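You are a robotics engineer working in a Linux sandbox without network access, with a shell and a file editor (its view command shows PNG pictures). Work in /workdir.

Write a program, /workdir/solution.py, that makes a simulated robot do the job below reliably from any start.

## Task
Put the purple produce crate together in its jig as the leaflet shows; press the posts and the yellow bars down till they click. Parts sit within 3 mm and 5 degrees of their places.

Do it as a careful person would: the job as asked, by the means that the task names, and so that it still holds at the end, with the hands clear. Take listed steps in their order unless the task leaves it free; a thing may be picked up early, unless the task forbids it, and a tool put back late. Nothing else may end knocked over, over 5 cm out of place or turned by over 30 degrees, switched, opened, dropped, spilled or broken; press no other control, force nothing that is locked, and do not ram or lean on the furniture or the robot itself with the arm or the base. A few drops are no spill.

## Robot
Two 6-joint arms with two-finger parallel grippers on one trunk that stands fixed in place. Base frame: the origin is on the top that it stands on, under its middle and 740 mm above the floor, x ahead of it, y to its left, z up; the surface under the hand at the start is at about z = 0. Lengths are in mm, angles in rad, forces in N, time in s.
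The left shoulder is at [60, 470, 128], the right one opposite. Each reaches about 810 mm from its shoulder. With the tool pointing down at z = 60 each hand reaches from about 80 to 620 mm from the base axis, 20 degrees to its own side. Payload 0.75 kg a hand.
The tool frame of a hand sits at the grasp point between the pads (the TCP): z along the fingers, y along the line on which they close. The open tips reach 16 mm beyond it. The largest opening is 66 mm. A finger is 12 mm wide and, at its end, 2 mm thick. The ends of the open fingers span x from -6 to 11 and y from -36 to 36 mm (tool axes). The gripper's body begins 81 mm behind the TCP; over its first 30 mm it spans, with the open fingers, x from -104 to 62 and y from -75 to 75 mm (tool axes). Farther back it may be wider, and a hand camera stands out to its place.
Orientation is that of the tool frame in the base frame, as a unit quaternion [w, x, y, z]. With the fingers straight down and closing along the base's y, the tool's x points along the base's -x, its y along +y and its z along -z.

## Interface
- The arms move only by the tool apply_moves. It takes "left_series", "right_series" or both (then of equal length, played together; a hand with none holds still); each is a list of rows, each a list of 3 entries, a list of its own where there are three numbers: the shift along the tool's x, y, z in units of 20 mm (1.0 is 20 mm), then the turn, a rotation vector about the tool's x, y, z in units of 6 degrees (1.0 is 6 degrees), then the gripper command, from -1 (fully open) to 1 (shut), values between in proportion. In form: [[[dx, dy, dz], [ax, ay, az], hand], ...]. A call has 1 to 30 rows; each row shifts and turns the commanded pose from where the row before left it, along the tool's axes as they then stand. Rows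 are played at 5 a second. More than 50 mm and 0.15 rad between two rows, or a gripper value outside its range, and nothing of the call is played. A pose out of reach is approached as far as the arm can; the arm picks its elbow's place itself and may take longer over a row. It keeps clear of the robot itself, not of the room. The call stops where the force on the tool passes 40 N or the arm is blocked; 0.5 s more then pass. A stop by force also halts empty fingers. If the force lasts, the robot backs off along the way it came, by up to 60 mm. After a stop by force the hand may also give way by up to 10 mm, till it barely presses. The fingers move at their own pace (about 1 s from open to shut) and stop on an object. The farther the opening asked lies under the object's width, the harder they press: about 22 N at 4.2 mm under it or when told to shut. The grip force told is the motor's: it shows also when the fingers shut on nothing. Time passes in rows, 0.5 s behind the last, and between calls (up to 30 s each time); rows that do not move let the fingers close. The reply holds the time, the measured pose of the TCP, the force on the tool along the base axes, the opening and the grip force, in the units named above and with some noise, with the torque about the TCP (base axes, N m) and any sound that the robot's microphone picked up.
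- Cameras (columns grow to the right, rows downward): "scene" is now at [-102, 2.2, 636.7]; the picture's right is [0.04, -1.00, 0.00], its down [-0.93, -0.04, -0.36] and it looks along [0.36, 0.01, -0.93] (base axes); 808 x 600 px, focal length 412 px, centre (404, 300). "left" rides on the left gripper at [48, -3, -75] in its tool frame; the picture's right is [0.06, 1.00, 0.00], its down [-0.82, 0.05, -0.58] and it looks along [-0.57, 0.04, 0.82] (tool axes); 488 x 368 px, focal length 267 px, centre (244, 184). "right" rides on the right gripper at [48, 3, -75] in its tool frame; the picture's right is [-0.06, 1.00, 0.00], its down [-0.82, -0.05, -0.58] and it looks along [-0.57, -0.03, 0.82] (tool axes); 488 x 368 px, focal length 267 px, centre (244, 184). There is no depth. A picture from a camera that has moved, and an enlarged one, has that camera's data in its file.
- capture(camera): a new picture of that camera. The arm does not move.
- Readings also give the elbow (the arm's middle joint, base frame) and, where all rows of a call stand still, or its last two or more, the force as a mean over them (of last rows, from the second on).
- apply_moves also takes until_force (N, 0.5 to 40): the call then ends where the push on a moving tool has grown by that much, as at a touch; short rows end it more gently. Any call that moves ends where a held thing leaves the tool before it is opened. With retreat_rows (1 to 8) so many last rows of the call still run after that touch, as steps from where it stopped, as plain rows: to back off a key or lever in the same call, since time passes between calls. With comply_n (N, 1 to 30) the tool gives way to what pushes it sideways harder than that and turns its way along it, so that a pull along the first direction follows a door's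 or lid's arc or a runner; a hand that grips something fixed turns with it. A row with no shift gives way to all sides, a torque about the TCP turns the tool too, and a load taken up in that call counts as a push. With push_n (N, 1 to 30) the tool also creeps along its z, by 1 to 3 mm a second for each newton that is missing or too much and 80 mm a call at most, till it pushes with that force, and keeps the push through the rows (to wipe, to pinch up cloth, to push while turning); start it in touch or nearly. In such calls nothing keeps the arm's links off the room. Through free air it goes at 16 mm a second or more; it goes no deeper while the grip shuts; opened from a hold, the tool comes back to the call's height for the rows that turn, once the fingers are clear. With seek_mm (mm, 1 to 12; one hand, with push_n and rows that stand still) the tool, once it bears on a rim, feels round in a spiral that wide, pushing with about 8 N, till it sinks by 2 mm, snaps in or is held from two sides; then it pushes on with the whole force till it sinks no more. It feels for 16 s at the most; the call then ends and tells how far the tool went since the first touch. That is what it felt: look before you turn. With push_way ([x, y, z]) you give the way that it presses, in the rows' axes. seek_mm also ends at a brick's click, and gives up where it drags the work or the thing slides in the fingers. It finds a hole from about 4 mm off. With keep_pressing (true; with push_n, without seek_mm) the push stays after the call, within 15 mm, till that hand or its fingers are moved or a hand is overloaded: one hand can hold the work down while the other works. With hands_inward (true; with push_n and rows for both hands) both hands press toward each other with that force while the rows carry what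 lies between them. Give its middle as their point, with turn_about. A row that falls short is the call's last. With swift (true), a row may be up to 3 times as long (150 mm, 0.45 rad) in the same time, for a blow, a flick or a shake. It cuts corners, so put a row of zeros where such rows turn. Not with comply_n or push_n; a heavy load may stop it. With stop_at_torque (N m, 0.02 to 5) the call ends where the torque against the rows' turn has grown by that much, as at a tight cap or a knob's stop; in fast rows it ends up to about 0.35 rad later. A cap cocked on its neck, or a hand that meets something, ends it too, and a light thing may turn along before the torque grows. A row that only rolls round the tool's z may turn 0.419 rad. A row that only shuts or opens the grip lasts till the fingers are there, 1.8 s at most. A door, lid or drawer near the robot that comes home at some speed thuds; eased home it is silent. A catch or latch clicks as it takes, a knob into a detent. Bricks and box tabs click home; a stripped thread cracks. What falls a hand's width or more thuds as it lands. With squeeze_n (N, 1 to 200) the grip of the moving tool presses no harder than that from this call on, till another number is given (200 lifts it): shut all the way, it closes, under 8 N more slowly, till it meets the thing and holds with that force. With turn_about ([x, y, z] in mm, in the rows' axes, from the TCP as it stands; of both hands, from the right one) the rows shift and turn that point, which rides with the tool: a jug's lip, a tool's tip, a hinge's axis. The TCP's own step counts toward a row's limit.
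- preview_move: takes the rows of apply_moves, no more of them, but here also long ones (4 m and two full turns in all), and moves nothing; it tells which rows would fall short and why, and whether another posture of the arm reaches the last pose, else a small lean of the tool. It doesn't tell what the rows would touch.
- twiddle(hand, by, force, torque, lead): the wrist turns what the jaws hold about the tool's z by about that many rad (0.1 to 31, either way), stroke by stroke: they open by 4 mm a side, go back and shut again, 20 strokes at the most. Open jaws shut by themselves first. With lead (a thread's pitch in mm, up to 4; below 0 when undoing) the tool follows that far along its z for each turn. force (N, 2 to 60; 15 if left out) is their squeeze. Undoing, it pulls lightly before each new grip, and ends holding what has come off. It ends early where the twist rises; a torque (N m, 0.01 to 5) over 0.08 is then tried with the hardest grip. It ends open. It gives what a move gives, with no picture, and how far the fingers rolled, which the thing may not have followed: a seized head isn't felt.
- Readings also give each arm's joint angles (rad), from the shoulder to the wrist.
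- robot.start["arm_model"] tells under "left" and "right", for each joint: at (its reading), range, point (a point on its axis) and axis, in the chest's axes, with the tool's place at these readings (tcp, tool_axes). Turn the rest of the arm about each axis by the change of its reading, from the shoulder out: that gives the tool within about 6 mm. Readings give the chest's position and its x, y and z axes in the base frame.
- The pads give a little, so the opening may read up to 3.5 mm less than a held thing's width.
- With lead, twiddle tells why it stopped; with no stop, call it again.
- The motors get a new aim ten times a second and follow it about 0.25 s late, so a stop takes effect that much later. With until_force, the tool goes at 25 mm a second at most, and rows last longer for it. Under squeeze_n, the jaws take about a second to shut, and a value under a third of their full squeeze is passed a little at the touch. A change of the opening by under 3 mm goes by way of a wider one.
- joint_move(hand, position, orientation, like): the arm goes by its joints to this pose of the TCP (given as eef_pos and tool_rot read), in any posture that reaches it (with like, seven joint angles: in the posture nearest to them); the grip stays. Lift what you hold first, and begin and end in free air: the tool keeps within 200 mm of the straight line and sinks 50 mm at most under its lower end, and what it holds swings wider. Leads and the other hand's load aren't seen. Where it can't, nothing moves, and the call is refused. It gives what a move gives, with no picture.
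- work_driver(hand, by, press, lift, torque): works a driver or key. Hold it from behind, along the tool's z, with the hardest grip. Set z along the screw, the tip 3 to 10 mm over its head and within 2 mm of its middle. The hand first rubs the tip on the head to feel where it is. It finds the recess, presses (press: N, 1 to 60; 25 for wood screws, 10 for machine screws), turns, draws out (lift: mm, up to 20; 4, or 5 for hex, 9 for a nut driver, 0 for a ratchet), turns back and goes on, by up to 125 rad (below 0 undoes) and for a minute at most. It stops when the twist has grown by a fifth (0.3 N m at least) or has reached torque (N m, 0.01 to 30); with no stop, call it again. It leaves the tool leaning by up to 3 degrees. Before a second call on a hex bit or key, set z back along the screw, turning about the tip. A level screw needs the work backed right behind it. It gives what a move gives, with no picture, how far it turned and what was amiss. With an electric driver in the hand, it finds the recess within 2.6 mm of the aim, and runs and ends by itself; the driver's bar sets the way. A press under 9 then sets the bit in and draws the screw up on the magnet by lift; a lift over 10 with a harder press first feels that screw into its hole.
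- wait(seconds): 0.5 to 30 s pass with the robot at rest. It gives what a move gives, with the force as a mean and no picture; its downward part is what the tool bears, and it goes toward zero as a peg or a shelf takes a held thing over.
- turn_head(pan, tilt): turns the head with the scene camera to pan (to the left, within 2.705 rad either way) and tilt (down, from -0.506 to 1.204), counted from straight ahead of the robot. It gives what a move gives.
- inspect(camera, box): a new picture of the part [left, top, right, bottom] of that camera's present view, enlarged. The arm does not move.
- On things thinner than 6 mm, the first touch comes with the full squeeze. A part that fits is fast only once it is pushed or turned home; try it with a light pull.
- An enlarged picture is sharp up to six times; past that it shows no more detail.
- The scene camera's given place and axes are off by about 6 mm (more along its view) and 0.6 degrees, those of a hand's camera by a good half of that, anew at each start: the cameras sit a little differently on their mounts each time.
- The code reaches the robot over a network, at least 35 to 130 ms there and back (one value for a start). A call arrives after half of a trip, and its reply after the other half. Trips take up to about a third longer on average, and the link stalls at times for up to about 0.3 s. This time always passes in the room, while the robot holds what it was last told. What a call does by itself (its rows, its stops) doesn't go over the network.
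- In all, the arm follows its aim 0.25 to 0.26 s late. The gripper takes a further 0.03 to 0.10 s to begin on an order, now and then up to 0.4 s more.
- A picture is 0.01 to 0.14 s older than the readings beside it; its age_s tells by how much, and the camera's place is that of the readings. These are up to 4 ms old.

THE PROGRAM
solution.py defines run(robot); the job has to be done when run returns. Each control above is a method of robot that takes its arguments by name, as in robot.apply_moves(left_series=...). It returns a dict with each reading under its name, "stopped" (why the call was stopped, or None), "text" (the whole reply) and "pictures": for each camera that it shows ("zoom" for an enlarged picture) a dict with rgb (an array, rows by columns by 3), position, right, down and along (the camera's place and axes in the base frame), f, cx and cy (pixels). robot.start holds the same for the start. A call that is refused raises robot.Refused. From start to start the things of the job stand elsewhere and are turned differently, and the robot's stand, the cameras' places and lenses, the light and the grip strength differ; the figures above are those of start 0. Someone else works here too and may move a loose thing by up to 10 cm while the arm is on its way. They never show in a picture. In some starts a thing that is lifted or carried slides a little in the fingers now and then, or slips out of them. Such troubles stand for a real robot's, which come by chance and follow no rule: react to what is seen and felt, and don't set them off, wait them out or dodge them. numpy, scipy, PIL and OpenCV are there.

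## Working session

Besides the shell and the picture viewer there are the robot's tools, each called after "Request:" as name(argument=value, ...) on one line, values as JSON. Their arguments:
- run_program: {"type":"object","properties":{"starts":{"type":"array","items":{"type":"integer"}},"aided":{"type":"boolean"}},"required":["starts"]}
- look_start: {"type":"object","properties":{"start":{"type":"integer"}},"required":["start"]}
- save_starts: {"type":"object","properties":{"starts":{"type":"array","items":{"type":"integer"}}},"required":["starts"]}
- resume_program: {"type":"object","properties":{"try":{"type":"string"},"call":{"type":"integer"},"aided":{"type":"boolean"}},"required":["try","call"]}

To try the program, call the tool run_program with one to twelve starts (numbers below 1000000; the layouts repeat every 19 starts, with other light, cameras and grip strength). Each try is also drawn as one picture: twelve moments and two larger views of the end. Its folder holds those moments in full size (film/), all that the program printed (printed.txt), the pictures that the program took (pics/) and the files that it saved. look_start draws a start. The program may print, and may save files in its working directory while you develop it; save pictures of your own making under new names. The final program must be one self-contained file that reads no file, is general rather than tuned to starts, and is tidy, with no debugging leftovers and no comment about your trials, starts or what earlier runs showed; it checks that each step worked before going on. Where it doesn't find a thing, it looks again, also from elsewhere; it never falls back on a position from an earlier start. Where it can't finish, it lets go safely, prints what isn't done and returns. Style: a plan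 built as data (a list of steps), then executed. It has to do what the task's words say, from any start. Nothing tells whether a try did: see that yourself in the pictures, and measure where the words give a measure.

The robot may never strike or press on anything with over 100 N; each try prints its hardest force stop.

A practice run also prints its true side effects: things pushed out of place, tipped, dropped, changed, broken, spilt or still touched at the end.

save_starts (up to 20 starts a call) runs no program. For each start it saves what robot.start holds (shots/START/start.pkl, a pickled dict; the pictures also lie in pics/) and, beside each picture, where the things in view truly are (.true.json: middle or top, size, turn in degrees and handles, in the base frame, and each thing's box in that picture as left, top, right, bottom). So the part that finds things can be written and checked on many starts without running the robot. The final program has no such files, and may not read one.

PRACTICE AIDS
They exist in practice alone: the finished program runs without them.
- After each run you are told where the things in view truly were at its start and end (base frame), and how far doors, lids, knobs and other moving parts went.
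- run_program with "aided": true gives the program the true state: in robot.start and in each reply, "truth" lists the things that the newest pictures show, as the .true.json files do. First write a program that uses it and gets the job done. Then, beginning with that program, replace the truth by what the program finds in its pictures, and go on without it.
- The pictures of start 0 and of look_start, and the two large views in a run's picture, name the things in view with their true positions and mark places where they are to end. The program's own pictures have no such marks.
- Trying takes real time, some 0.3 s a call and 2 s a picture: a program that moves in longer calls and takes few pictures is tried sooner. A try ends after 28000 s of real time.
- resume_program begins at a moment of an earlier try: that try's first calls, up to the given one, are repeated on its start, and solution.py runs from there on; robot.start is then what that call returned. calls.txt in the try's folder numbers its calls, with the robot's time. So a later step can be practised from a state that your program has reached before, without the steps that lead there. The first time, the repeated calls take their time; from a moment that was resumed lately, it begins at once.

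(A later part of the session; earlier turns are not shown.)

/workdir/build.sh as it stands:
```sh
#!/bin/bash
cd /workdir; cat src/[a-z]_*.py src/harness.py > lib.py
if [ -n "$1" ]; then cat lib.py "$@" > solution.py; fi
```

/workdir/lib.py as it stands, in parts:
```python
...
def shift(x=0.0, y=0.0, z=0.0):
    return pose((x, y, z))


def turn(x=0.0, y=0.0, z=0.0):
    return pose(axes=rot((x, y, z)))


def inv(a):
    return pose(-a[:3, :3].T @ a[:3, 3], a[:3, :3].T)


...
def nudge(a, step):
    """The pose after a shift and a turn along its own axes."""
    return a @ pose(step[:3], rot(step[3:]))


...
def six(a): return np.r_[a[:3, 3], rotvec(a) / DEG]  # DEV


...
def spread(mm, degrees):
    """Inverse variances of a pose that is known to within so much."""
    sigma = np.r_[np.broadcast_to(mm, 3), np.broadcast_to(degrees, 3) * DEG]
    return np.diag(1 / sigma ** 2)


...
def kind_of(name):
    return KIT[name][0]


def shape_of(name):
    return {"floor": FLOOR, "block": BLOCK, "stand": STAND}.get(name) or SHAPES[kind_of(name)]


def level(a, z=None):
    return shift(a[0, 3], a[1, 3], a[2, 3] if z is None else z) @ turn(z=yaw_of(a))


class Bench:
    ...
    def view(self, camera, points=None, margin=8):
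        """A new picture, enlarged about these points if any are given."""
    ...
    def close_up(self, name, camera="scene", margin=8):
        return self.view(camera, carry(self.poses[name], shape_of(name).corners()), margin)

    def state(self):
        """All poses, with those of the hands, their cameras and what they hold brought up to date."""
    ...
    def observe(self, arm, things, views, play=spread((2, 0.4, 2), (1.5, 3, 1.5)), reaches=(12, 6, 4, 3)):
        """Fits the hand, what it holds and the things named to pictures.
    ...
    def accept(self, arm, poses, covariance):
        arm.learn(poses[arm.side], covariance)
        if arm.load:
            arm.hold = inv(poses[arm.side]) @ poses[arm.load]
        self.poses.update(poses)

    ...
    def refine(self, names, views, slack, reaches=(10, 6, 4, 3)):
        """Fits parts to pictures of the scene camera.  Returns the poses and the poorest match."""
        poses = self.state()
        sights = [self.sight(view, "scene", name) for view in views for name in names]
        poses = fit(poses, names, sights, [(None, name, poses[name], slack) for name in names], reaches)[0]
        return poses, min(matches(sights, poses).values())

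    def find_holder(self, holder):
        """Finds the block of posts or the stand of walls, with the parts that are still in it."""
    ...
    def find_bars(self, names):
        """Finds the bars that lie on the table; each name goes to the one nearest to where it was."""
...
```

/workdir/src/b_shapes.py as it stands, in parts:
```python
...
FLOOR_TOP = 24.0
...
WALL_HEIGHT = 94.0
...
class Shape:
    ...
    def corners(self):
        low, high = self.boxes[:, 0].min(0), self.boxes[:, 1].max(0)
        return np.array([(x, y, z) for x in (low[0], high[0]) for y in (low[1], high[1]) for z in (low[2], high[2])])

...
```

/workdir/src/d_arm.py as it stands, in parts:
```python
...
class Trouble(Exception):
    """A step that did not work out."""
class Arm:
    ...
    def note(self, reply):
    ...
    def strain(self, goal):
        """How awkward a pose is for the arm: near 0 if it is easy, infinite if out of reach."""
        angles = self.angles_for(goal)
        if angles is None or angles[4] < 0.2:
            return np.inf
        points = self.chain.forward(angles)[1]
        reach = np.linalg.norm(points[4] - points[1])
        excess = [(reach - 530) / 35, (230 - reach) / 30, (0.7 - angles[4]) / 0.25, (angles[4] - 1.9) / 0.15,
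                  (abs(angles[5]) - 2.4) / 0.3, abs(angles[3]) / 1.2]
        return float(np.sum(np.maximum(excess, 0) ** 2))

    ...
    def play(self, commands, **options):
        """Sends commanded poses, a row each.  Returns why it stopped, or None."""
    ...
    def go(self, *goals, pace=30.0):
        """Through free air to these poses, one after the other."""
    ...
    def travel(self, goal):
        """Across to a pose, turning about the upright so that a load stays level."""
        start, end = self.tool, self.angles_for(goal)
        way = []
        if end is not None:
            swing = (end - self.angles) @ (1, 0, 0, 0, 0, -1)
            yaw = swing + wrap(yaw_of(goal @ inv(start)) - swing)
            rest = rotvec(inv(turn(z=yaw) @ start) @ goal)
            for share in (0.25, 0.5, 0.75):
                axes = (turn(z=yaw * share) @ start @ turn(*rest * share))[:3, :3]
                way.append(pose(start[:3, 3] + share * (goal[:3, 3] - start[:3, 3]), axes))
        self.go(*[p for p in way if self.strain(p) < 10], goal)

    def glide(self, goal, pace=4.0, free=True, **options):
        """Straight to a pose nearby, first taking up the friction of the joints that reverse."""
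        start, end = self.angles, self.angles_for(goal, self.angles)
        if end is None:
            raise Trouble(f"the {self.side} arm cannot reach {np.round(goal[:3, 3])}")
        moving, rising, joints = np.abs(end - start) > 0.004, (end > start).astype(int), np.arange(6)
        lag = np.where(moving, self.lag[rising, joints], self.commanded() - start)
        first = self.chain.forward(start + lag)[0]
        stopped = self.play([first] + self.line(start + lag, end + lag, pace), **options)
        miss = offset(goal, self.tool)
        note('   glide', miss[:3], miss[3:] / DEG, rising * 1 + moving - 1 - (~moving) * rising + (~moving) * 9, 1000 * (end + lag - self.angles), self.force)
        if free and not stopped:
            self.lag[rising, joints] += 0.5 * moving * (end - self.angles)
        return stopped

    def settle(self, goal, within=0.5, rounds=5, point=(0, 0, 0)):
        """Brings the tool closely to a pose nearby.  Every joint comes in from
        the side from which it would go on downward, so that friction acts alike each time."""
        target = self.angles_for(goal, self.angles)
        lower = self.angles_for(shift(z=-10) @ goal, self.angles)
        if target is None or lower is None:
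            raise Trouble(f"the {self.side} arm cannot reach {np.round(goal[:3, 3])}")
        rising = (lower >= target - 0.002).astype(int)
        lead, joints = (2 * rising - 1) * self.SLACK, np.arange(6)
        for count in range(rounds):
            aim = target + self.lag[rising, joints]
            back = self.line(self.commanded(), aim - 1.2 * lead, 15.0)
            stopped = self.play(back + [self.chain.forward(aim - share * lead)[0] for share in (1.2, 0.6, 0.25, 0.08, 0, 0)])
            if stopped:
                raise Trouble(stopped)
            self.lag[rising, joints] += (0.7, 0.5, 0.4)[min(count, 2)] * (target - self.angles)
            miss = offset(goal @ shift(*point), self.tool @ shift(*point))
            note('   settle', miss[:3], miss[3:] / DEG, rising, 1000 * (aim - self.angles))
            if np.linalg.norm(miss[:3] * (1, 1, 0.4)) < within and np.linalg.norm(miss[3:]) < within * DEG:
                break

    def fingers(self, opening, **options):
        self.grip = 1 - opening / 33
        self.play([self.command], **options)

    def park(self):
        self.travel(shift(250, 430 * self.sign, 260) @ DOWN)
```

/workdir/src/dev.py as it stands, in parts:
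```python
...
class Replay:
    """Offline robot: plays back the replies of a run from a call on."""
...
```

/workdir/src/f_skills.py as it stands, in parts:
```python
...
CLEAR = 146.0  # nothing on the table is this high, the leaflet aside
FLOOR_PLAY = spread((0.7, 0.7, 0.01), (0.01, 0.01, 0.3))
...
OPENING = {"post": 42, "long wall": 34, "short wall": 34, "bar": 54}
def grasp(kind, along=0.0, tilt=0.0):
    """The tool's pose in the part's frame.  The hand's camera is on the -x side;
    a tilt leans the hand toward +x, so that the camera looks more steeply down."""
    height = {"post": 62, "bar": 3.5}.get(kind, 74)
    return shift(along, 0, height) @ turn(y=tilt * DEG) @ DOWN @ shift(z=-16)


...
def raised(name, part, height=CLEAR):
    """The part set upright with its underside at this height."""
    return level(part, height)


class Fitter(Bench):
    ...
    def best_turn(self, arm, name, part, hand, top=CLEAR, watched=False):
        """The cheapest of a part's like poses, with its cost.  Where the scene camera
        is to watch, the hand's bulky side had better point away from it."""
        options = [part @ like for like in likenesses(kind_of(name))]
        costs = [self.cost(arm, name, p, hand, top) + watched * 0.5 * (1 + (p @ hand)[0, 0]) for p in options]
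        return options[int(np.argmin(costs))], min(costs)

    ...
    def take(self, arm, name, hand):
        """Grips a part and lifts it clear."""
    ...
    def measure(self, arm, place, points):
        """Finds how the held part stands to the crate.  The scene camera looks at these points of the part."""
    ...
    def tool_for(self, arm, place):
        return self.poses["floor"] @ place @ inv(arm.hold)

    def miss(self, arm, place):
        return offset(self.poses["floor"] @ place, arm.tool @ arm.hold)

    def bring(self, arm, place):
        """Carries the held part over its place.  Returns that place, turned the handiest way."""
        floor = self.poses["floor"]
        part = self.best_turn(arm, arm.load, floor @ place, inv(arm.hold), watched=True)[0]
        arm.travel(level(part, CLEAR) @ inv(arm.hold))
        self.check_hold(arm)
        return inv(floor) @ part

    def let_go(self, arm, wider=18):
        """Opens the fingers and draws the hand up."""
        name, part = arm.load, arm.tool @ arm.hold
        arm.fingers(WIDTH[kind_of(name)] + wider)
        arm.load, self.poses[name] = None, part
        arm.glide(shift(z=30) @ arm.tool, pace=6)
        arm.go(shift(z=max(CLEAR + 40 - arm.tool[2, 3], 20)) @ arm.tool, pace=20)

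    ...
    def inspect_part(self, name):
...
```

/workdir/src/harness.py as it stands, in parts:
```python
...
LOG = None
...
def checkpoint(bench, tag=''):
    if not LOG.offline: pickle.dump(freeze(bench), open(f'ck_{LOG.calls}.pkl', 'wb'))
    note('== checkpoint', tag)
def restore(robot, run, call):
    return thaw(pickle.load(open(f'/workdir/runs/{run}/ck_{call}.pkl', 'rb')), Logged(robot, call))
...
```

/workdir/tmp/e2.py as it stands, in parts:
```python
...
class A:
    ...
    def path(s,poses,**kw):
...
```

Request:
run_program(starts=[0,18])

```text
start 0: the program ran to its end; ended at 319 s after 176 calls; force stops 0; side effects: none; picture: runs/009_start0/film.png
truly, at the start (base frame, mm): long crate wall middle [215.0, 388.0, 55.0], turned 13.0 degrees; long crate wall middle [224.0, 345.0, 55.0], turned 13.0 degrees; short crate wall middle [234.0, 302.0, 55.0], turned 13.0 degrees; short crate wall middle [243.0, 259.0, 55.0], turned 13.0 degrees; corner post middle [258.0, -189.0, 67.0], turned -76.0 degrees; corner post middle [319.0, -175.0, 67.0], turned -76.0 degrees; corner post middle [273.0, -250.0, 67.0], turned -76.0 degrees; corner post middle [333.0, -235.0, 67.0], turned -76.0 degrees; stacking bar middle [22.0, -153.0, 10.0], turned -15.0 degrees; stacking bar middle [122.0, -308.0, 10.0], turned 13.0 degrees; leaflet middle [507.0, 56.0, 133.0], turned -86.0 degrees; wall stand middle [229.0, 326.0, 15.0], turned -77.0 degrees; post block middle [296.0, -212.0, 10.0], turned -76.0 degrees; crate floor middle [199.0, 0.0, 14.0], turned -90.0 degrees
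truly, at the end (base frame, mm): long crate wall middle [215.0, 388.0, 55.0], turned 13.0 degrees; long crate wall middle [224.0, 345.0, 55.0], turned 13.0 degrees; short crate wall middle [234.0, 302.0, 55.0], turned 13.0 degrees; short crate wall middle [243.0, 259.0, 55.0], turned 13.0 degrees; corner post middle [123.0, 115.0, 71.0], turned 0.0 degrees; corner post middle [273.0, 115.0, 71.0], turned -90.0 degrees; corner post middle [273.0, -115.0, 71.0], turned -90.0 degrees; corner post middle [123.0, -115.0, 71.0], turned 179.0 degrees; stacking bar middle [22.0, -153.0, 10.0], turned -15.0 degrees; stacking bar middle [122.0, -308.0, 10.0], turned 13.0 degrees; wall stand middle [229.0, 326.0, 15.0], turned -77.0 degrees; post block middle [295.0, -212.0, 10.0], turned -76.0 degrees

start 18: the program ran to its end; ended at 357 s after 180 calls; force stops 0; side effects: none; picture: runs/009_start18/film.png
truly, at the start (base frame, mm): long crate wall middle [240.0, 314.0, 55.0], turned -35.0 degrees; long crate wall middle [215.0, 278.0, 55.0], turned -35.0 degrees; short crate wall middle [189.0, 243.0, 55.0], turned -35.0 degrees; short crate wall middle [164.0, 207.0, 55.0], turned -35.0 degrees; corner post middle [188.0, -276.0, 67.0], turned -91.0 degrees; corner post middle [250.0, -277.0, 67.0], turned -91.0 degrees; corner post middle [187.0, -338.0, 67.0], turned -91.0 degrees; corner post middle [249.0, -339.0, 67.0], turned -91.0 degrees; stacking bar middle [57.0, -285.0, 10.0], turned 4.0 degrees; stacking bar middle [130.0, -322.0, 10.0], turned -4.0 degrees; leaflet middle [509.0, -26.0, 133.0], turned -85.0 degrees; crate floor middle [199.0, -50.0, 14.0], turned -90.0 degrees; post block middle [219.0, -308.0, 10.0],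 turned -91.0 degrees; wall stand middle [204.0, 263.0, 15.0], turned -125.0 degrees
truly, at the end (base frame, mm): long crate wall middle [240.0, 314.0, 55.0], turned -35.0 degrees; long crate wall middle [215.0, 278.0, 55.0], turned -35.0 degrees; short crate wall middle [189.0, 243.0, 55.0], turned -35.0 degrees; short crate wall middle [164.0, 207.0, 55.0], turned -35.0 degrees; corner post middle [123.0, -165.0, 71.0], turned -91.0 degrees; corner post middle [273.0, 65.0, 71.0], turned 90.0 degrees; corner post middle [273.0, -165.0, 71.0], turned 180.0 degrees; corner post middle [123.0, 65.0, 71.0], turned 90.0 degrees; stacking bar middle [57.0, -285.0, 10.0], turned 4.0 degrees; stacking bar middle [130.0, -322.0, 10.0], turned -4.0 degrees; post block middle [219.0, -305.0, 10.0], turned -92.0 degrees; wall stand middle [204.0, 263.0, 15.0], turned -125.0 degrees
```

```bash
cd /workdir; cat runs/009_start0/log.txt | cut -c1-220
```

```text
[9 6s] find_holder stand [0.81, 0.35, 0.81, 0.35, 0.81, 0.34, 0.56, 0.33] [223.93 325.56  -0.04  -0.     0.01  12.91]
[11 6s] find_bar 0.68 [ 119.67 -309.12   -0.      0.     -0.01  102.98]
[12 6s] find_bar 0.61 [  18.48 -154.66   -0.     -0.     -0.     75.55]
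[14 6s] find_holder block [0.84, 0.84, 0.84, 0.84] [ 294.09 -213.02   -0.02    0.     -0.    -76.14]
[14 6s] floor True True True True
[15 6s] find_fingers right 0.91 [-3.09 -2.03 -7.93  0.04 -0.1   0.28]
[17 22s] find_hand right 0.91 [-3.49  2.    1.95  1.9  -0.26 -1.09]
[19 27s] find_hand right 0.88 [ 1.21  0.23  0.08 -0.18 -0.36  0.04]
[21 30s] find_hand right 0.93 [ 0.3  -0.25 -0.11  0.16  0.04  0.01]
[23 34s] find_fingers left 0.98 [ 1.62  1.93 -4.28 -0.02  0.12  0.02]
[25 38s] find_hand left 0.84 [-5.69  2.    0.58 -4.35  0.5  -3.19]
[27 43s] find_hand left 0.85 [ 3.01  0.1   0.03  0.33 -1.09 -0.18]
[29 47s] find_hand left 0.89 [ 0.63  0.14  0.44 -0.12  0.21  0.05]
[30 50s] == checkpoint 
[32 50s] find_holder block [0.84, 0.84, 0.84, 0.84] [ 294.1  -213.02   -0.02   -0.     -0.     13.86]
[35 57s] aim_at post 1 {'post 3': 0.74, 'post 4': 0.86, 'post 2': 0.0, 'post 1': 0.83} tool [ 0.09 -0.99  0.12  0.03 -0.11  0.09] part [ 0.03  0.09  0.   -0.04  0.1   0.02]
[36 59s]    glide [-0.52 -0.09  1.02] [ 0.21  0.23 -0.1 ] [1 1 1 8 0 1] [ 3.56 -9.48  2.88 -1.39 -8.89  7.09] [ 1.  -1.1  3.2]
[37 62s]    glide [-0.57  0.43  0.18] [ 0.04 -0.06  0.14] [8 1 1 8 0 8] [ 2.9  -8.82  3.3  -0.06 -6.77  3.44] [0.7 0.1 1.7]
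[38 62s] aim_at post 1 {'post 3': 0.79, 'post 4': 0.9, 'post 2': 0.37, 'post 1': 0.76} tool [ 0.12 -0.23  0.03  0.05 -0.04  0.11] part [ 0.06 -0.02  0.    0.03  0.09  0.18]
[39 63s] gripped post 1 23.3 miss [ 0.02  0.33  1.61  0.11 -0.18  0.43]
[40 66s]    glide [ 1.73 -1.2   4.92] [0.65 0.73 0.01] [8 0 0 8 1 8] [  1.36 -29.5  -16.31   1.91   1.92   1.13] [-0.1  0.3 -4.1]
[45 72s] measure post 1 {'floor': 0.95, 'post 1': 0.82} 
      at [ 1.45 -2.46 14.04 -0.74  0.24  0.45] hold [-0.4  -0.06  0.08  0.08  0.12  0.16] tool [ 0.39  0.46  0.45 -0.12  0.02 -0.13] floor [0.01 0.01 0.  ]
[46 75s]    settle [-1.92  1.12  2.01] [-0.2  -0.2   0.05] [1 1 1 1 0 1] [  5.24 -10.35  -0.52   4.09   2.29   6.48]
[47 77s]    settle [-0.15 -0.06  0.72] [ 0.14 -0.21 -0.17] [1 1 1 1 0 1] [  2.72 -11.91   1.64   7.15  -1.44   6.52]
[48 78s]    glide [ 0.33 -0.01 -2.19] [-0.09 -0.08  0.03] [8 8 1 8 0 8] [ 1.49 -8.66  3.2   8.39 -4.69  4.47] [0.4 5.  8.5]
[48 78s] stood [-0.23  0.12  0.69  0.09 -0.08 -0.03]
[50 82s]    glide [-0.64 -0.42  5.24] [ 0.69 -0.03  0.03] [8 0 0 8 1 8] [  1.69 -35.15 -15.17   1.     3.01   4.18] [ 0.   1.1 -3.9]
[53 87s] standing 0.81 [0.47 0.01 0.   0.   0.   0.63]
[56 92s] aim_at post 1 {'post 1': 0.82} tool [ 0.23 -0.41  0.73  0.05 -0.14 -0.06] part [ 0.01  0.05  0.02 -0.06  0.16 -0.15]
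[57 94s]    glide [-1.05  0.38  3.06] [-0.57 -0.05 -0.11] [8 8 1 8 0 8] [ 8.86 -6.6  -0.   -1.05 -8.63  8.58] [-0.8 -0.7  1.6]
[58 97s]    glide [ 0.92 -0.73  2.09] [-0.19 -0.02 -0.06] [8 1 1 8 0 8] [  6.33 -10.05   2.15  -0.14  -6.62   4.71] [ 1.  -1.   2.2]
[59 97s] aim_at post 1 {'post 1': 0.86} tool [ 0.41  0.2   0.27  0.09 -0.17 -0.02] part [ 0.03 -0.02  0.01  0.14  0.24 -0.11]
[60 99s]    settle [-0.04  0.77  1.94] [0.41 0.16 0.05] [1 1 1 1 0 1] [  4.93  -1.53 -14.84  -3.05  10.1    8.92]
[61 100s] gripped post 1 23.3 miss [-0.05  0.87  2.24  0.3   0.16  0.04]
[62 102s]    glide [0.54 4.27 7.67] [-1.36 -0.14 -0.3 ] [8 0 0 8 1 8] [  2.35 -26.06 -28.36   3.27   4.39   0.15] [ 0.2  0.5 -4.1]
[67 108s] measure post 1 {'floor': 0.93, 'post 1': 0.82} 
      at [-3.53  3.43 26.43 -0.13  0.36 -0.18] hold [ 0.08 -0.43 -0.37 -0.52  0.14  0.23] tool [ 1.5   0.9   0.85  0.15 -0.1   0.18] floor [ 0.01 -0.   -0.01]
[68 110s]    settle [-2.02 -0.21 -1.7 ] [-0.04 -0.21 -0.23] [1 1 1 1 0 1] [ 5.86 -4.   -2.9   1.86  0.09  4.06]
[69 112s]    settle [-1.02 -0.01 -0.37] [ 0.06 -0.09  0.02] [1 1 1 1 0 1] [ 7.02 -3.58 -4.    1.46  2.06  6.88]
[70 115s]    settle [-0.5   1.01  0.63] [-0.17  0.02  0.02] [1 1 1 1 0 1] [ 7.66 -4.8  -5.1   2.49  0.84  7.42]
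[71 117s]    said the left tool went since the first touch: [0.3, 0.3, -0.8] | heard: snap | stopped in row 3 (left hand): it sank and bears again, or is held from two sides; the commanded pose is now the measured one
[71 117s] seated [ 0.04 -0.12 -0.74 -0.24 -0.12  0.07] snap
[73 120s]    glide [-1.26 -1.67 -6.74] [ 0.63 -0.43 -0.08] [8 0 0 8 1 8] [  0.44 -14.78  -8.58   0.04  -1.81  -1.01] [ 0.2  0.9 -3.6]
[76 125s] inspect post 1 {'floor': 0.93, 'post 1': 0.89} [-0.21 -0.03  0.77 -0.06  0.14 -0.16]
[76 125s] == checkpoint 
[78 125s] find_holder block [0.84, 0.84, 0.84, 0.84] [ 293.63 -213.43   -0.02   -0.     -0.     13.95]
[81 132s] aim_at post 2 {'post 3': 0.07, 'post 4': 0.82, 'post 2': 0.73} tool [ 0.32 -0.29  0.09  0.18  0.13  0.07] part [ 0.08  0.06 -0.    0.08  0.13 -0.03]
[82 134s]    glide [ 0.28 -0.23 -0.14] [-0.17  0.09  0.4 ] [8 1 1 8 0 0] [  3.93 -12.71   3.79  -4.67  -5.05 -10.17] [1.  1.2 2.7]
[83 137s]    glide [-0.16  0.61  0.01] [ 0.06  0.02 -0.3 ] [8 1 1 8 0 0] [  1.83 -10.32   0.48  -3.53  -1.98  -5.03] [-0.6  1.2  2.5]
[84 137s] aim_at post 2 {'post 3': 0.0, 'post 4': 0.68, 'post 2': 0.72} tool [ 0.2  -0.04  0.03  0.05  0.09  0.02] part [ 0.05  0.01  0.    0.06 -0.02 -0.13]
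[85 138s] gripped post 2 23.2 miss [ 0.55  0.76  1.33  0.15  0.28 -0.58]
[86 141s]    glide [0.4  0.82 0.82] [-0.12  0.03  0.06] [8 0 0 8 1 8] [  1.49 -29.46 -18.24  -2.41   4.4   -4.07] [ 0.5 -0.3 -3.7]
[91 150s] measure post 2 {'floor': 0.96, 'post 1': 0.0, 'post 2': 0.71} 
      at [ 1.48 -2.12 14.67 -1.18  0.41  0.34] hold [ 0.33 -0.25 -0.08 -0.23 -0.06  0.34] tool [-0.37  0.11 -0.2  -0.06 -0.06 -0.03] floor [ 0.   -0.01  0.02]
[92 152s]    settle [2.14 0.3  2.49] [0.02 0.44 0.04] [1 1 1 1 0 1] [  3.45 -14.37  -1.77  -2.55   2.59   7.36]
[93 154s]    settle [-0.37  1.16  0.57] [-0.09  0.2   0.05] [1 1 1 1 0 1] [  6.1  -16.98   3.05  -4.13   1.85   9.75]
[94 156s]    glide [-0.3   0.72 -2.13] [0.02 0.21 0.14] [8 8 1 8 0 8] [  8.04 -18.31  10.56  -7.81  -7.54  10.11] [0.9 1.9 3.6]
[94 156s] stood [ 0.03  0.69  0.63 -0.02  0.21 -0.14]
[96 160s]    glide [1.57 2.19 3.57] [0.57 0.09 0.05] [8 0 0 8 1 8] [  3.93 -45.98  -2.28  -5.78  -4.08   6.69] [ 0.6  1.  -3.2]
[99 165s] standing 0.78 [ 0.65 -0.43  0.   -0.    0.    0.23]
[104 186s] aim_at post 2 {'post 2': 0.72} tool [-0.69 -0.1  -0.34 -0.06  0.08 -0.06] part [-0.04 -0.   -0.01 -0.03 -0.15 -0.17]
[105 187s]    glide [ 0.75  2.47 -9.86] [-0.81  0.77 -0.07] [0 1 1 1 0 8] [ -6.95  -0.9   22.72  13.27 -13.61   1.07] [-0.4 -1.6  1.9]
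[106 190s]    glide [ 0.35  0.43 -3.7 ] [-0.67  0.32  0.31] [8 1 1 1 0 0] [-8.01  7.47  5.42 11.6  -0.21 -1.64] [-0.8 -1.6  2.3]
[107 190s] aim_at post 2 {'post 2': 0.69} tool [-0.71 -0.24 -0.55 -0.03  0.1  -0.03] part [-0.07  0.02 -0.02 -0.04 -0.17 -0.13]
[108 193s]    settle [-3.13  0.51 -0.13] [0.08 0.06 0.02] [1 1 1 1 0 1] [-0.43  1.46  9.37 10.73 -5.5  -0.63]
[109 195s]    settle [ 1.08  0.6  -1.4 ] [-0.12  0.16  0.13] [1 1 1 1 0 1] [ 2.77  2.09 12.93 13.01 -6.89  4.13]
[110 196s] gripped post 2 23.3 miss [ 0.99  0.48 -0.86  0.    0.06  0.12]
[111 198s]    glide [-0.95  1.5  -1.69] [-0.23 -0.06 -0.37] [8 0 0 8 1 8] [  1.51 -20.1   -6.75   9.81  -1.08  -2.97] [ 0.7 -0.4 -4.8]
[118 220s] measure post 2 {'floor': 0.95, 'post 1': 0.81, 'post 2': 0.83} 
      at [-0.98 -3.95 36.03 -1.44 -0.91 -0.72] hold [-0.17 -0.5   0.3  -0.46 -0.4  -0.32] tool [ 0.88  0.4   1.09  0.31 -0.12  0.13] floor [-0.02  0.02 -0.01]
[119 222s]    settle [ 1.84 -0.3   1.03] [0.44 0.13 0.1 ] [1 1 1 1 0 1] [-0.03  6.85  0.73  7.56  6.44  3.94]
[120 224s]    settle [-0.55  0.23 -0.35] [-0.15  0.2  -0.29] [1 1 1 1 0 1] [ 4.54  3.41  7.45  5.72 -2.26  3.47]
[121 227s]    said the left tool went since the first touch: [0.5, 0.3, -0.8] | heard: snap | stopped in row 3 (left hand): it sank and bears again, or is held from two sides; the commanded pose is now the measured one
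[121 227s] seated [ 0.16 -0.24  0.1  -0.12 -0.02  0.03] snap
[123 230s]    glide [-0.48 -1.25 -2.86] [ 0.56 -0.24 -0.17] [8 0 0 8 1 8] [ -0.78 -13.91  -7.51   2.33   1.95  -6.52] [ 0.5  0.1 -3.2]
[126 235s] inspect post 2 {'floor': 0.95, 'post 1': 0.0, 'post 2': 0.78} [-0.21  0.01  0.1  -0.14  0.34  0.51]
[126 235s] == checkpoint 
[128 235s] find_holder block [0.84, 0.84, 0.44, 0.84] [ 293.49 -213.39   -0.01    0.     -0.     14.01]
[131 241s] aim_at post 3 {'post 3': 0.82, 'post 4': 0.9} tool [ 0.64 -0.21 -0.02  0.08  0.04 -0.04] part [ 0.06  0.08  0.    0.04  0.1  -0.12]
[132 242s]    glide [ 1.5  -0.81  1.31] [0.23 0.03 0.03] [8 1 1 8 0 8] [ -1.4  -12.56  -6.21   0.07   3.6   -4.56] [0.8 0.1 2.4]
[133 245s]    glide [0.28 0.31 1.59] [ 0.11  0.11 -0.35] [8 1 1 8 0 0] [ -3.19 -18.03  -3.72   0.79   5.16  -2.27] [0.5 0.6 2.5]
[134 245s] aim_at post 3 {'post 3': 0.78, 'post 4': 0.86} tool [ 0.15 -0.31  0.29 -0.01 -0.05 -0.03] part [-0.02  0.01  0.01 -0.02  0.1  -0.17]
[135 248s]    settle [-0.31 -0.33 -0.2 ] [-0.13 -0.18  0.27] [1 1 1 1 0 1] [  6.52 -13.56  -5.19  -2.62   7.35   5.68]
[136 249s] gripped post 3 23.2 miss [-0.03 -0.59  1.51  0.06  0.19  0.26]
[137 251s]    glide [1.72 1.11 1.42] [-0.05 -0.17  0.15] [8 0 0 8 1 8] [  0.75 -35.04 -17.65  -2.41   8.42  -2.58] [ 1.  -0.1 -5.2]
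[142 257s] measure post 3 {'floor': 0.94, 'post 1': 0.0, 'post 2': 0.0, 'post 3': 0.83} 
      at [-1.15  0.47 22.03 -0.18  0.78 -0.58] hold [-0.61  0.06 -2.83  0.18  0.15 -0.29] tool [ 0.05  0.48 -0.33 -0.13 -0.01  0.14] floor [ 0.07  0.02 -0.01]
[143 260s]    settle [0.06 0.34 2.24] [ 0.28  0.1  -0.04] [1 1 1 1 0 1] [  4.71 -21.84  -1.38  -1.32   5.61   5.47]
[144 262s]    settle [ 1.01  2.4  -0.17] [-0.18 -0.02  0.08] [1 1 1 1 0 1] [  0.99 -21.58   1.17  -3.23   7.19   0.73]
[145 264s]    settle [-0.14  0.16  2.04] [0.28 0.1  0.19] [1 1 1 1 0 1] [  2.43 -27.7    2.67  -1.3    5.36  -1.09]
[146 266s]    said the right tool went since the first touch: [0.1, -0.2, -0.8] | heard: snap | stopped in row 3 (right hand): it sank and bears again, or is held from two sides; the commanded pose is now the measured on
[146 266s] seated [ 0.01  0.24  0.78 -0.03  0.01 -0.1 ] snap
[148 269s]    glide [-0.4   0.3  -9.84] [-1.35 -0.84  0.06] [8 0 0 8 1 8] [ -0.25 -11.49 -15.34   3.64   8.79  -2.42] [ 0.3  0.  -3.2]
[151 274s] inspect post 3 {'floor': 0.93, 'post 1': 0.0, 'post 2': 0.0, 'post 3': 0.87} [-0.48  0.1   0.87  0.05  0.32 -0.12]
[151 274s] == checkpoint 
[153 274s] find_holder block [0.81, 0.81, 0.3, 0.43] [ 293.65 -213.99   -0.01   -0.     -0.     14.65]
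[156 281s] aim_at post 4 {'post 4': 0.74} tool [ 0.01 -0.12 -0.1   0.12  0.02 -0.01] part [ 0.    0.02 -0.    0.11 -0.03 -0.05]
[157 283s]    glide [  1.87  -0.21 -11.79] [ 1.49 -0.67  0.17] [1 1 1 8 0 8] [ 7.09  5.63  5.11 -2.5   1.17  0.72] [-0.1  0.5  2.3]
[158 286s]    glide [-2.39 -0.6  -6.18] [ 1.01 -0.61 -0.3 ] [8 1 1 8 0 8] [ 2.79  7.55  3.72 -4.36  6.8   2.52] [1.2 0.1 1.6]
[159 286s] aim_at post 4 {'post 4': 0.73} tool [ 0.16 -0.09 -0.12  0.08  0.03 -0.02] part [ 0.02  0.02 -0.    0.09 -0.01 -0.06]
[160 289s]    settle [-0.89 -0.01 -1.88] [ 0.64 -0.31 -0.47] [1 1 1 1 0 1] [ 2.59  8.34 -1.84 -1.77 13.79  7.25]
[161 290s] gripped post 4 23.8 miss [-0.75  2.    0.06 -0.12  0.   -0.14]
[162 292s]    glide [-1.62 -0.28 -3.92] [ 0.92 -0.49  0.15] [8 0 0 8 1 8] [ -2.2  -11.2  -16.88  -3.62  14.33  -5.07] [ 1.4 -1.5 -3.6]
[167 302s] measure post 4 {'floor': 0.94, 'post 1': 0.0, 'post 2': 0.0, 'post 3': 0.75, 'post 4': 0.8} 
      at [ 1.92  1.07 34.64  0.48 -0.22  1.44] hold [ 0.03 -0.32 -0.86 -0.27  0.18  0.96] tool [-0.28 -0.31  0.1  -0.17  0.26 -0.15] floor [0.01 0.01 0.01]
[168 305s]    settle [-3.26 -1.64 -1.45] [ 0.27 -0.75 -0.03] [1 1 1 1 0 1] [ 2.44  8.77  0.95 13.02  4.55 -0.59]
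[169 307s]    settle [ 0.39 -0.69 -0.33] [ 0.16 -0.06 -0.02] [1 1 1 1 0 1] [ 0.74  8.38  1.05 10.3   2.97 -1.05]
[170 309s]    settle [-0.61  1.07  0.77] [-0.18 -0.17 -0.15] [1 1 1 1 0 1] [ 1.01  6.66 -0.07 12.03 10.76  0.87]
[171 312s]    said the right tool went since the first touch: [0.5, -0.3, -0.9] | heard: snap | stopped in row 3 (right hand): it sank and bears again, or is held from two sides; the commanded pose is now the measured on
[171 312s] seated [-0.24  0.87  0.95  0.19 -0.02  0.12] snap
[173 315s]    glide [-0.08  0.54 -3.3 ] [-0.45 -0.18  0.16] [8 0 0 8 1 8] [ -0.96 -10.3  -13.23   3.97   8.98  -3.37] [-0.8 -1.1 -3.5]
[176 319s] inspect post 4 {'floor': 0.94, 'post 1': 0.0, 'post 2': 0.0, 'post 3': 0.0, 'post 4': 0.82} [ 0.2  -0.15 -0.26  0.07  0.2  -0.51]
[176 319s] == checkpoint 
```

```bash
cd /workdir; python3 - <<'E'
import sys; sys.path[:0]=['/workdir','/workdir/src']
from dev import *
r=Replay('009_start0')
for n in list(range(98,104))+list(range(111,117)):
    name,k,x=r.log[n]
    if name=='apply_moves':
        s='left' if 'left_series' in k else 'right'
        print(n,s,len(k[s+'_series']),x['time'],x[s+'_eef_pos'],x[s+'_joint angles'])
E
grep -v "settle\|glide" runs/009_start18/log.txt | cut -c1-200 | grep "seated\|inspect\|stand\|grip\|TROUB"
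```

```text
98 right 19 165.2 [249.5, -425.3, 251.7] [0.201, -0.511, 0.0, 1.974, 0.03, 1.723, 0.222]
100 left 30 172.0 [177.9, 217.4, 220.0] [1.082, -0.258, 0.0, 1.876, 0.072, 1.534, 2.089]
101 left 30 178.6 [159.5, 156.6, 210.5] [1.222, -0.091, 0.0, 1.737, 0.068, 1.51, -0.885]
102 left 28 184.7 [117.9, 9.8, 187.6] [1.421, 0.382, 0.0, 1.178, 0.056, 1.597, -1.778]
103 left 1 185.5 [117.9, 9.5, 187.7] [1.421, 0.384, 0.0, 1.176, 0.056, 1.599, -1.777]
111 left 9 198.4 [118.6, 4.7, 135.7] [1.412, 0.41, 0.0, 1.309, 0.079, 1.435, -1.782]
112 left 5 200.0 [120.4, 8.9, 227.0] [1.415, 0.405, 0.0, 1.012, 0.061, 1.747, -1.789]
113 left 30 206.7 [118.8, 47.6, 222.0] [1.407, 0.244, 0.0, 1.271, 0.056, 1.646, -0.393]
114 left 30 213.2 [118.9, 63.4, 222.0] [1.396, 0.185, 0.0, 1.354, 0.063, 1.618, 2.59]
115 left 20 218.0 [119.0, 117.8, 224.5] [1.365, 0.005, 0.0, 1.578, 0.073, 1.58, 1.307]
116 left 6 219.7 [119.8, 117.7, 127.7] [1.363, 0.047, 0.0, 1.855, 0.075, 1.243, 1.304]
[9 9s] find_holder stand [0.81, 0.52, 0.81, 0.52, 0.81, 0.52, 0.33, 0.39] [202.08 263.87  -0.1    0.     0.   -35.38]
[44 102s] gripped post 2 23.4 miss [-1.3  -1.47 -0.39  0.22  0.1   0.16]
[59 133s] standing 0.69 [ 0.4   0.65  0.   -0.03  0.   -0.32]
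[66 144s] gripped post 2 23.4 miss [ 0.93  1.06  1.7  -0.07 -0.63  0.17]
[75 160s] seated [-0.2  -0.21 -0.64  0.28  0.27 -0.21] snap
[80 168s] inspect post 2 {'floor': 0.8, 'post 2': 0.89} [ 0.1  -0.01  0.3  -0.04  0.27 -0.11]
[90 182s] gripped post 1 23.2 miss [ 0.33  1.25  0.59 -0.11  0.09  0.18]
[104 208s] standing 0.69 [ 0.75 -0.45  0.   -0.02  0.    0.12]
[115 239s] gripped post 1 23.1 miss [ 0.62  1.26 -1.63 -0.26 -0.05 -0.22]
[127 269s] seated [ 0.54 -0.5  -0.83 -0.36 -0.24  0.03] snap
[132 277s] inspect post 1 {'floor': 0.81, 'post 2': 0.0, 'post 1': 0.74} [-0.63 -0.08  0.51 -0.1   0.51 -0.31]
[141 290s] gripped post 4 23.3 miss [ 0.26  1.57  0.14  0.09 -0.2  -0.47]
[151 310s] seated [-0.6   0.5   0.92  0.28  0.2  -0.22] snap
[156 318s] inspect post 4 {'floor': 0.86, 'post 2': 0.0, 'post 1': 0.0, 'post 4': 0.81} [-0.04 -0.08  0.6   0.01  0.25 -0.79]
[167 335s] gripped post 3 23.4 miss [ 0.84  1.91  0.53 -0.05  0.01 -0.46]
[175 349s] seated [-0.19  0.53  0.4   0.25 -0.07  0.12] snap
[180 357s] inspect post 3 {'floor': 0.88, 'post 2': 0.0, 'post 1': 0.0, 'post 4': 0.0, 'post 3': 0.78} [ 0.21 -0.28 -0.59  0.19  0.33 -0.62]
```

```bash
cd /workdir; python3 - <<'E'
p='/workdir/src/d_arm.py'; s=open(p).read()
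s=s.replace("swing = (end - self.angles) @ (1, 0, 0, 0, 0, -1)","swing = (end - self.angles)[[0, 5]] @ np.sign(self.chain.axes[[0, 5], 2])")
s=s.replace('''        if free and not stopped:
''','''        if free and not stopped: laglog(self, np.where(moving, 2 * rising - 1, 0), end + lag)  # DEV
        if free and not stopped:
''')
s=s.replace('''            self.lag[rising, joints] += (0.7''','''            laglog(self, 2 * rising - 1, aim)  # DEV
            self.lag[rising, joints] += (0.7''')
s=s.replace("(abs(angles[5]) - 2.4) / 0.3, abs(angles[3]) / 1.2]","(abs(angles[5]) - 2.4) / 0.3, abs(angles[5]) / 8, abs(angles[3]) / 1.2]")
open(p,'w').write(s)
E
cat >> src/harness.py <<'E'
def laglog(arm, way, aim):
    if not LOG.offline: open('lag.txt', 'a').write(' '.join(str(round(float(v), 5)) for v in np.r_[arm.sign, bool(arm.load), arm.angles, way, aim - arm.angles]) + '\n')
E
cat >> src/f_skills.py <<'E'

    # -- walls

    def choose_grasp(self, arm, name, options, place=None):
        """The best of some grasps for taking a part and, if a place is given, for putting it there."""
        costs = []
        for along, tilt in options:
            hand = grasp(kind_of(name), along, tilt)
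            costs.append((abs(tilt) / 30) ** 2 + (along / 25) ** 2 + self.best_turn(arm, name, self.poses[name], hand)[1])
            if place is not None:
                costs[-1] += self.best_turn(arm, name, self.poses["floor"] @ place, hand)[1]
        note('choose', name, options, costs)
        return options[int(np.argmin(costs))]

    def slide_wall(self, arm, place):
        name, place = arm.load, self.bring(arm, place)
        half = shape_of(name).boxes[0, 1, 0]
        whole = [(x, y, z) for x in (-half - 20, half + 20) for y in (-12, 12) for z in (-40, WALL_HEIGHT)]
        entry = place @ shift(z=WALL_HEIGHT)
        arm.go(self.tool_for(arm, entry @ shift(z=30)))
        self.measure(arm, entry, whole)

        def dipped(depth, rise, back):
            """The wall with one lower corner so deep in its groove and so far back from its end, and the other end raised."""
            return entry @ shift(half - back, 0, -depth) @ turn(y=rise / (2 * half)) @ shift(-half)

        arm.settle(self.tool_for(arm, dipped(-5, 14, 2)), 0.9, 3, arm.hold[:3, 3])
        checkpoint(self, 'dipped')
        self.measure(arm, dipped(-5, 14, 2), whole)
        for depth, rise, back in ((7, 14, 2), (8, 12, -2), (14, 2, -1.5), (30, 0, 0)):
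            arm.glide(self.tool_for(arm, dipped(depth, rise, back)), pace=2.5, free=False)
            note('dipped', depth, six(nudge(np.eye(4), self.miss(arm, dipped(depth, rise, back)))))
        self.measure(arm, dipped(30, 0, 0), whole)
        arm.glide(self.tool_for(arm, place @ shift(z=-2)), pace=4, free=False)
        note('wall down', six(nudge(np.eye(4), self.miss(arm, place))))
        self.let_go(arm)
        self.placed[name] = place

    def hand_over(self, giver, taker, hand):
        """Passes a wall from hand to hand above the crate."""
        name = giver.load
        meeting = shift(self.poses["floor"][0, 3], 0, CLEAR + 6) @ turn(z=giver.sign * np.pi / 2)
        giver.travel(meeting @ inv(giver.hold))
        self.measure(giver, inv(self.poses["floor"]) @ meeting, shape_of(name).corners())
        taker.grip = 1 - OPENING[kind_of(name)] / 33
        goal = lambda: self.state()[name] @ turn(z=np.pi) @ hand
        taker.travel(goal() @ shift(z=-60) @ shift(x=-40))
        taker.go(goal() @ shift(z=-45), pace=12)
        for back in (35, 0):
            poses, covariance, match = self.observe(taker, {"floor": FLOOR_PLAY, name: None}, [(taker.side, self.view(taker.side))], reaches=(18, 10, 5, 3))
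            note('hand_over', match, six(inv(taker.tool) @ poses[taker.side]))
            self.accept(taker, poses, covariance)
            taker.glide(goal() @ shift(z=-back))
        taker.fingers(0)
        note('taken', taker.opening, six(inv(goal()) @ taker.tool))
        taker.hold = inv(taker.tool) @ self.state()[name] @ turn(z=np.pi)
        taker.load, giver.load = name, None
        giver.fingers(OPENING[kind_of(name)])
        giver.glide(giver.tool @ shift(z=-45), pace=6)
        giver.park()

    def do_wall(self, kind, place):
        left, right = self.arms["left"], self.arms["right"]
        if not self.find_holder("stand"):
            raise Trouble("no stand")
        name = max(n for n in self.stocked if kind_of(n) == kind)
        arm = left
        if place[1, 3] < -50:
            along, tilt = self.choose_grasp(left, name, [(42, 45), (42, 35)])
            self.take(left, name, grasp(kind, along, tilt))
            self.hand_over(left, right, grasp(kind, 18, 65 - tilt))
            arm = right
        else:
            self.take(left, name, grasp(kind, *self.choose_grasp(left, name, [(a, t) for a in (0, 20) for t in (0, 15, 25, 35)], place)))
        checkpoint(self, 'wall in hand')
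        self.slide_wall(arm, place)
        arm.park()
        self.inspect_part(name)

    # -- bars

    def rest_bar(self, arm, place):
        name, place = arm.load, self.bring(arm, place)
        self.measure(arm, place, shape_of(name).corners())
        arm.settle(self.tool_for(arm, place @ shift(z=6)), 1.5, 2, arm.hold[:3, 3])
        arm.glide(self.tool_for(arm, place @ shift(z=-1)), pace=2, free=False)
        self.let_go(arm, 26)
        self.poses[name] = level(self.poses[name], FLOOR_TOP + WALL_HEIGHT)

    def seat_bar(self, arm, place):
        name, place = arm.load, self.bring(arm, place)
        whole = [(x, y, z) for x in (-95, 95) for y in (-16, 16) for z in (-40, 20)]
        self.measure(arm, place, whole)
        arm.settle(self.tool_for(arm, place @ shift(z=18)), 0.9, 3, arm.hold[:3, 3])
        checkpoint(self, 'bar over pins')
        arm.heard = ""
        arm.glide(self.tool_for(arm, place @ shift(z=3)), pace=2, free=False)
        note('bar on', six(nudge(np.eye(4), self.miss(arm, place))), arm.heard)
        arm.play([arm.command] * 12, push_n=18)
        note('bar pressed', six(nudge(np.eye(4), self.miss(arm, place))), arm.heard, arm.force)
        self.let_go(arm)
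        self.placed[name] = place

    def do_bar(self, place):
        left, right = self.arms["left"], self.arms["right"]
        names = [n for n in ("bar 1", "bar 2") if n not in self.placed]
        if not self.find_bars(names):
            raise Trouble("no bars")
        name, arm = names[0], right
        options = [(a, t) for a in (0, 15, -15) for t in (0, 15, -15)]
        if place[1, 3] > 0:
            rest = shift(0, np.clip(-self.poses["floor"][1, 3], -50, 50), WALL_HEIGHT)
            self.take(right, name, grasp("bar", *self.choose_grasp(right, name, options, rest)))
            self.rest_bar(right, rest)
            right.park()
            poses, match = self.refine([name], [self.close_up(name)], spread((3, 3, 0.1), (0.1, 0.1, 5)))
            note('resting', match, six(inv(self.poses[name]) @ poses[name]))
            self.poses[name] = poses[name]
            arm = left
        self.take(arm, name, grasp("bar", *self.choose_grasp(arm, name, options, place)))
        self.seat_bar(arm, place)
        arm.park()
        self.inspect_part(name)
E
cat > tmp/e7.py <<'E'
def run(robot):
    b=restore(robot,'009_start0',176)
    try:
        for kind,place in (('long wall',shift(75)@turn(z=np.pi/2)),('long wall',shift(-75)@turn(z=np.pi/2)),('short wall',shift(0,115)),('short wall',shift(0,-115))):
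            b.do_wall(kind,place); checkpoint(b)
        for y in (115,-115):
            b.do_bar(shift(0,y,94)); checkpoint(b)
    except Trouble as t: print(t); note('TROUBLE',t)
E
./build.sh tmp/e7.py; python3 -c "import solution"
```

```text
(no output)
```

Request:
resume_program(try="009_start0", call=176)

```text
start 0: the program ran to its end; ended at 582 s after 153 calls; force stops 0; side effects: none; picture: runs/010_start0/film.png
truly, at the start (base frame, mm): long crate wall middle [215.0, 388.0, 55.0], turned 13.0 degrees; long crate wall middle [224.0, 345.0, 55.0], turned 13.0 degrees; short crate wall middle [234.0, 302.0, 55.0], turned 13.0 degrees; short crate wall middle [243.0, 259.0, 55.0], turned 13.0 degrees; corner post middle [258.0, -189.0, 67.0], turned -76.0 degrees; corner post middle [319.0, -175.0, 67.0], turned -76.0 degrees; corner post middle [273.0, -250.0, 67.0], turned -76.0 degrees; corner post middle [333.0, -235.0, 67.0], turned -76.0 degrees; stacking bar middle [22.0, -153.0, 10.0], turned -15.0 degrees; stacking bar middle [122.0, -308.0, 10.0], turned 13.0 degrees; leaflet middle [507.0, 56.0, 133.0], turned -86.0 degrees; wall stand middle [229.0, 326.0, 15.0], turned -77.0 degrees; post block middle [296.0, -212.0, 10.0], turned -76.0 degrees; crate floor middle [199.0, 0.0, 14.0], turned -90.0 degrees
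truly, at the end (base frame, mm): long crate wall middle [275.0, 1.0, 71.0], turned 90.0 degrees; long crate wall middle [125.0, 1.0, 71.0], turned -90.0 degrees; short crate wall middle [199.0, -114.0, 71.0], turned 0.0 degrees; short crate wall middle [199.0, 116.0, 71.0], turned 0.0 degrees; corner post middle [124.0, 116.0, 71.0], turned 0.0 degrees; corner post middle [274.0, 116.0, 71.0], turned -91.0 degrees; corner post middle [274.0, -114.0, 71.0], turned -90.0 degrees; corner post middle [124.0, -114.0, 71.0], turned 179.0 degrees; stacking bar middle [22.0, -153.0, 10.0], turned -15.0 degrees; stacking bar middle [122.0, -308.0, 10.0], turned 13.0 degrees; wall stand middle [230.0, 321.0, 15.0], turned -77.0 degrees; post block middle [295.0, -212.0, 10.0], turned -76.0 degrees
no bars
```

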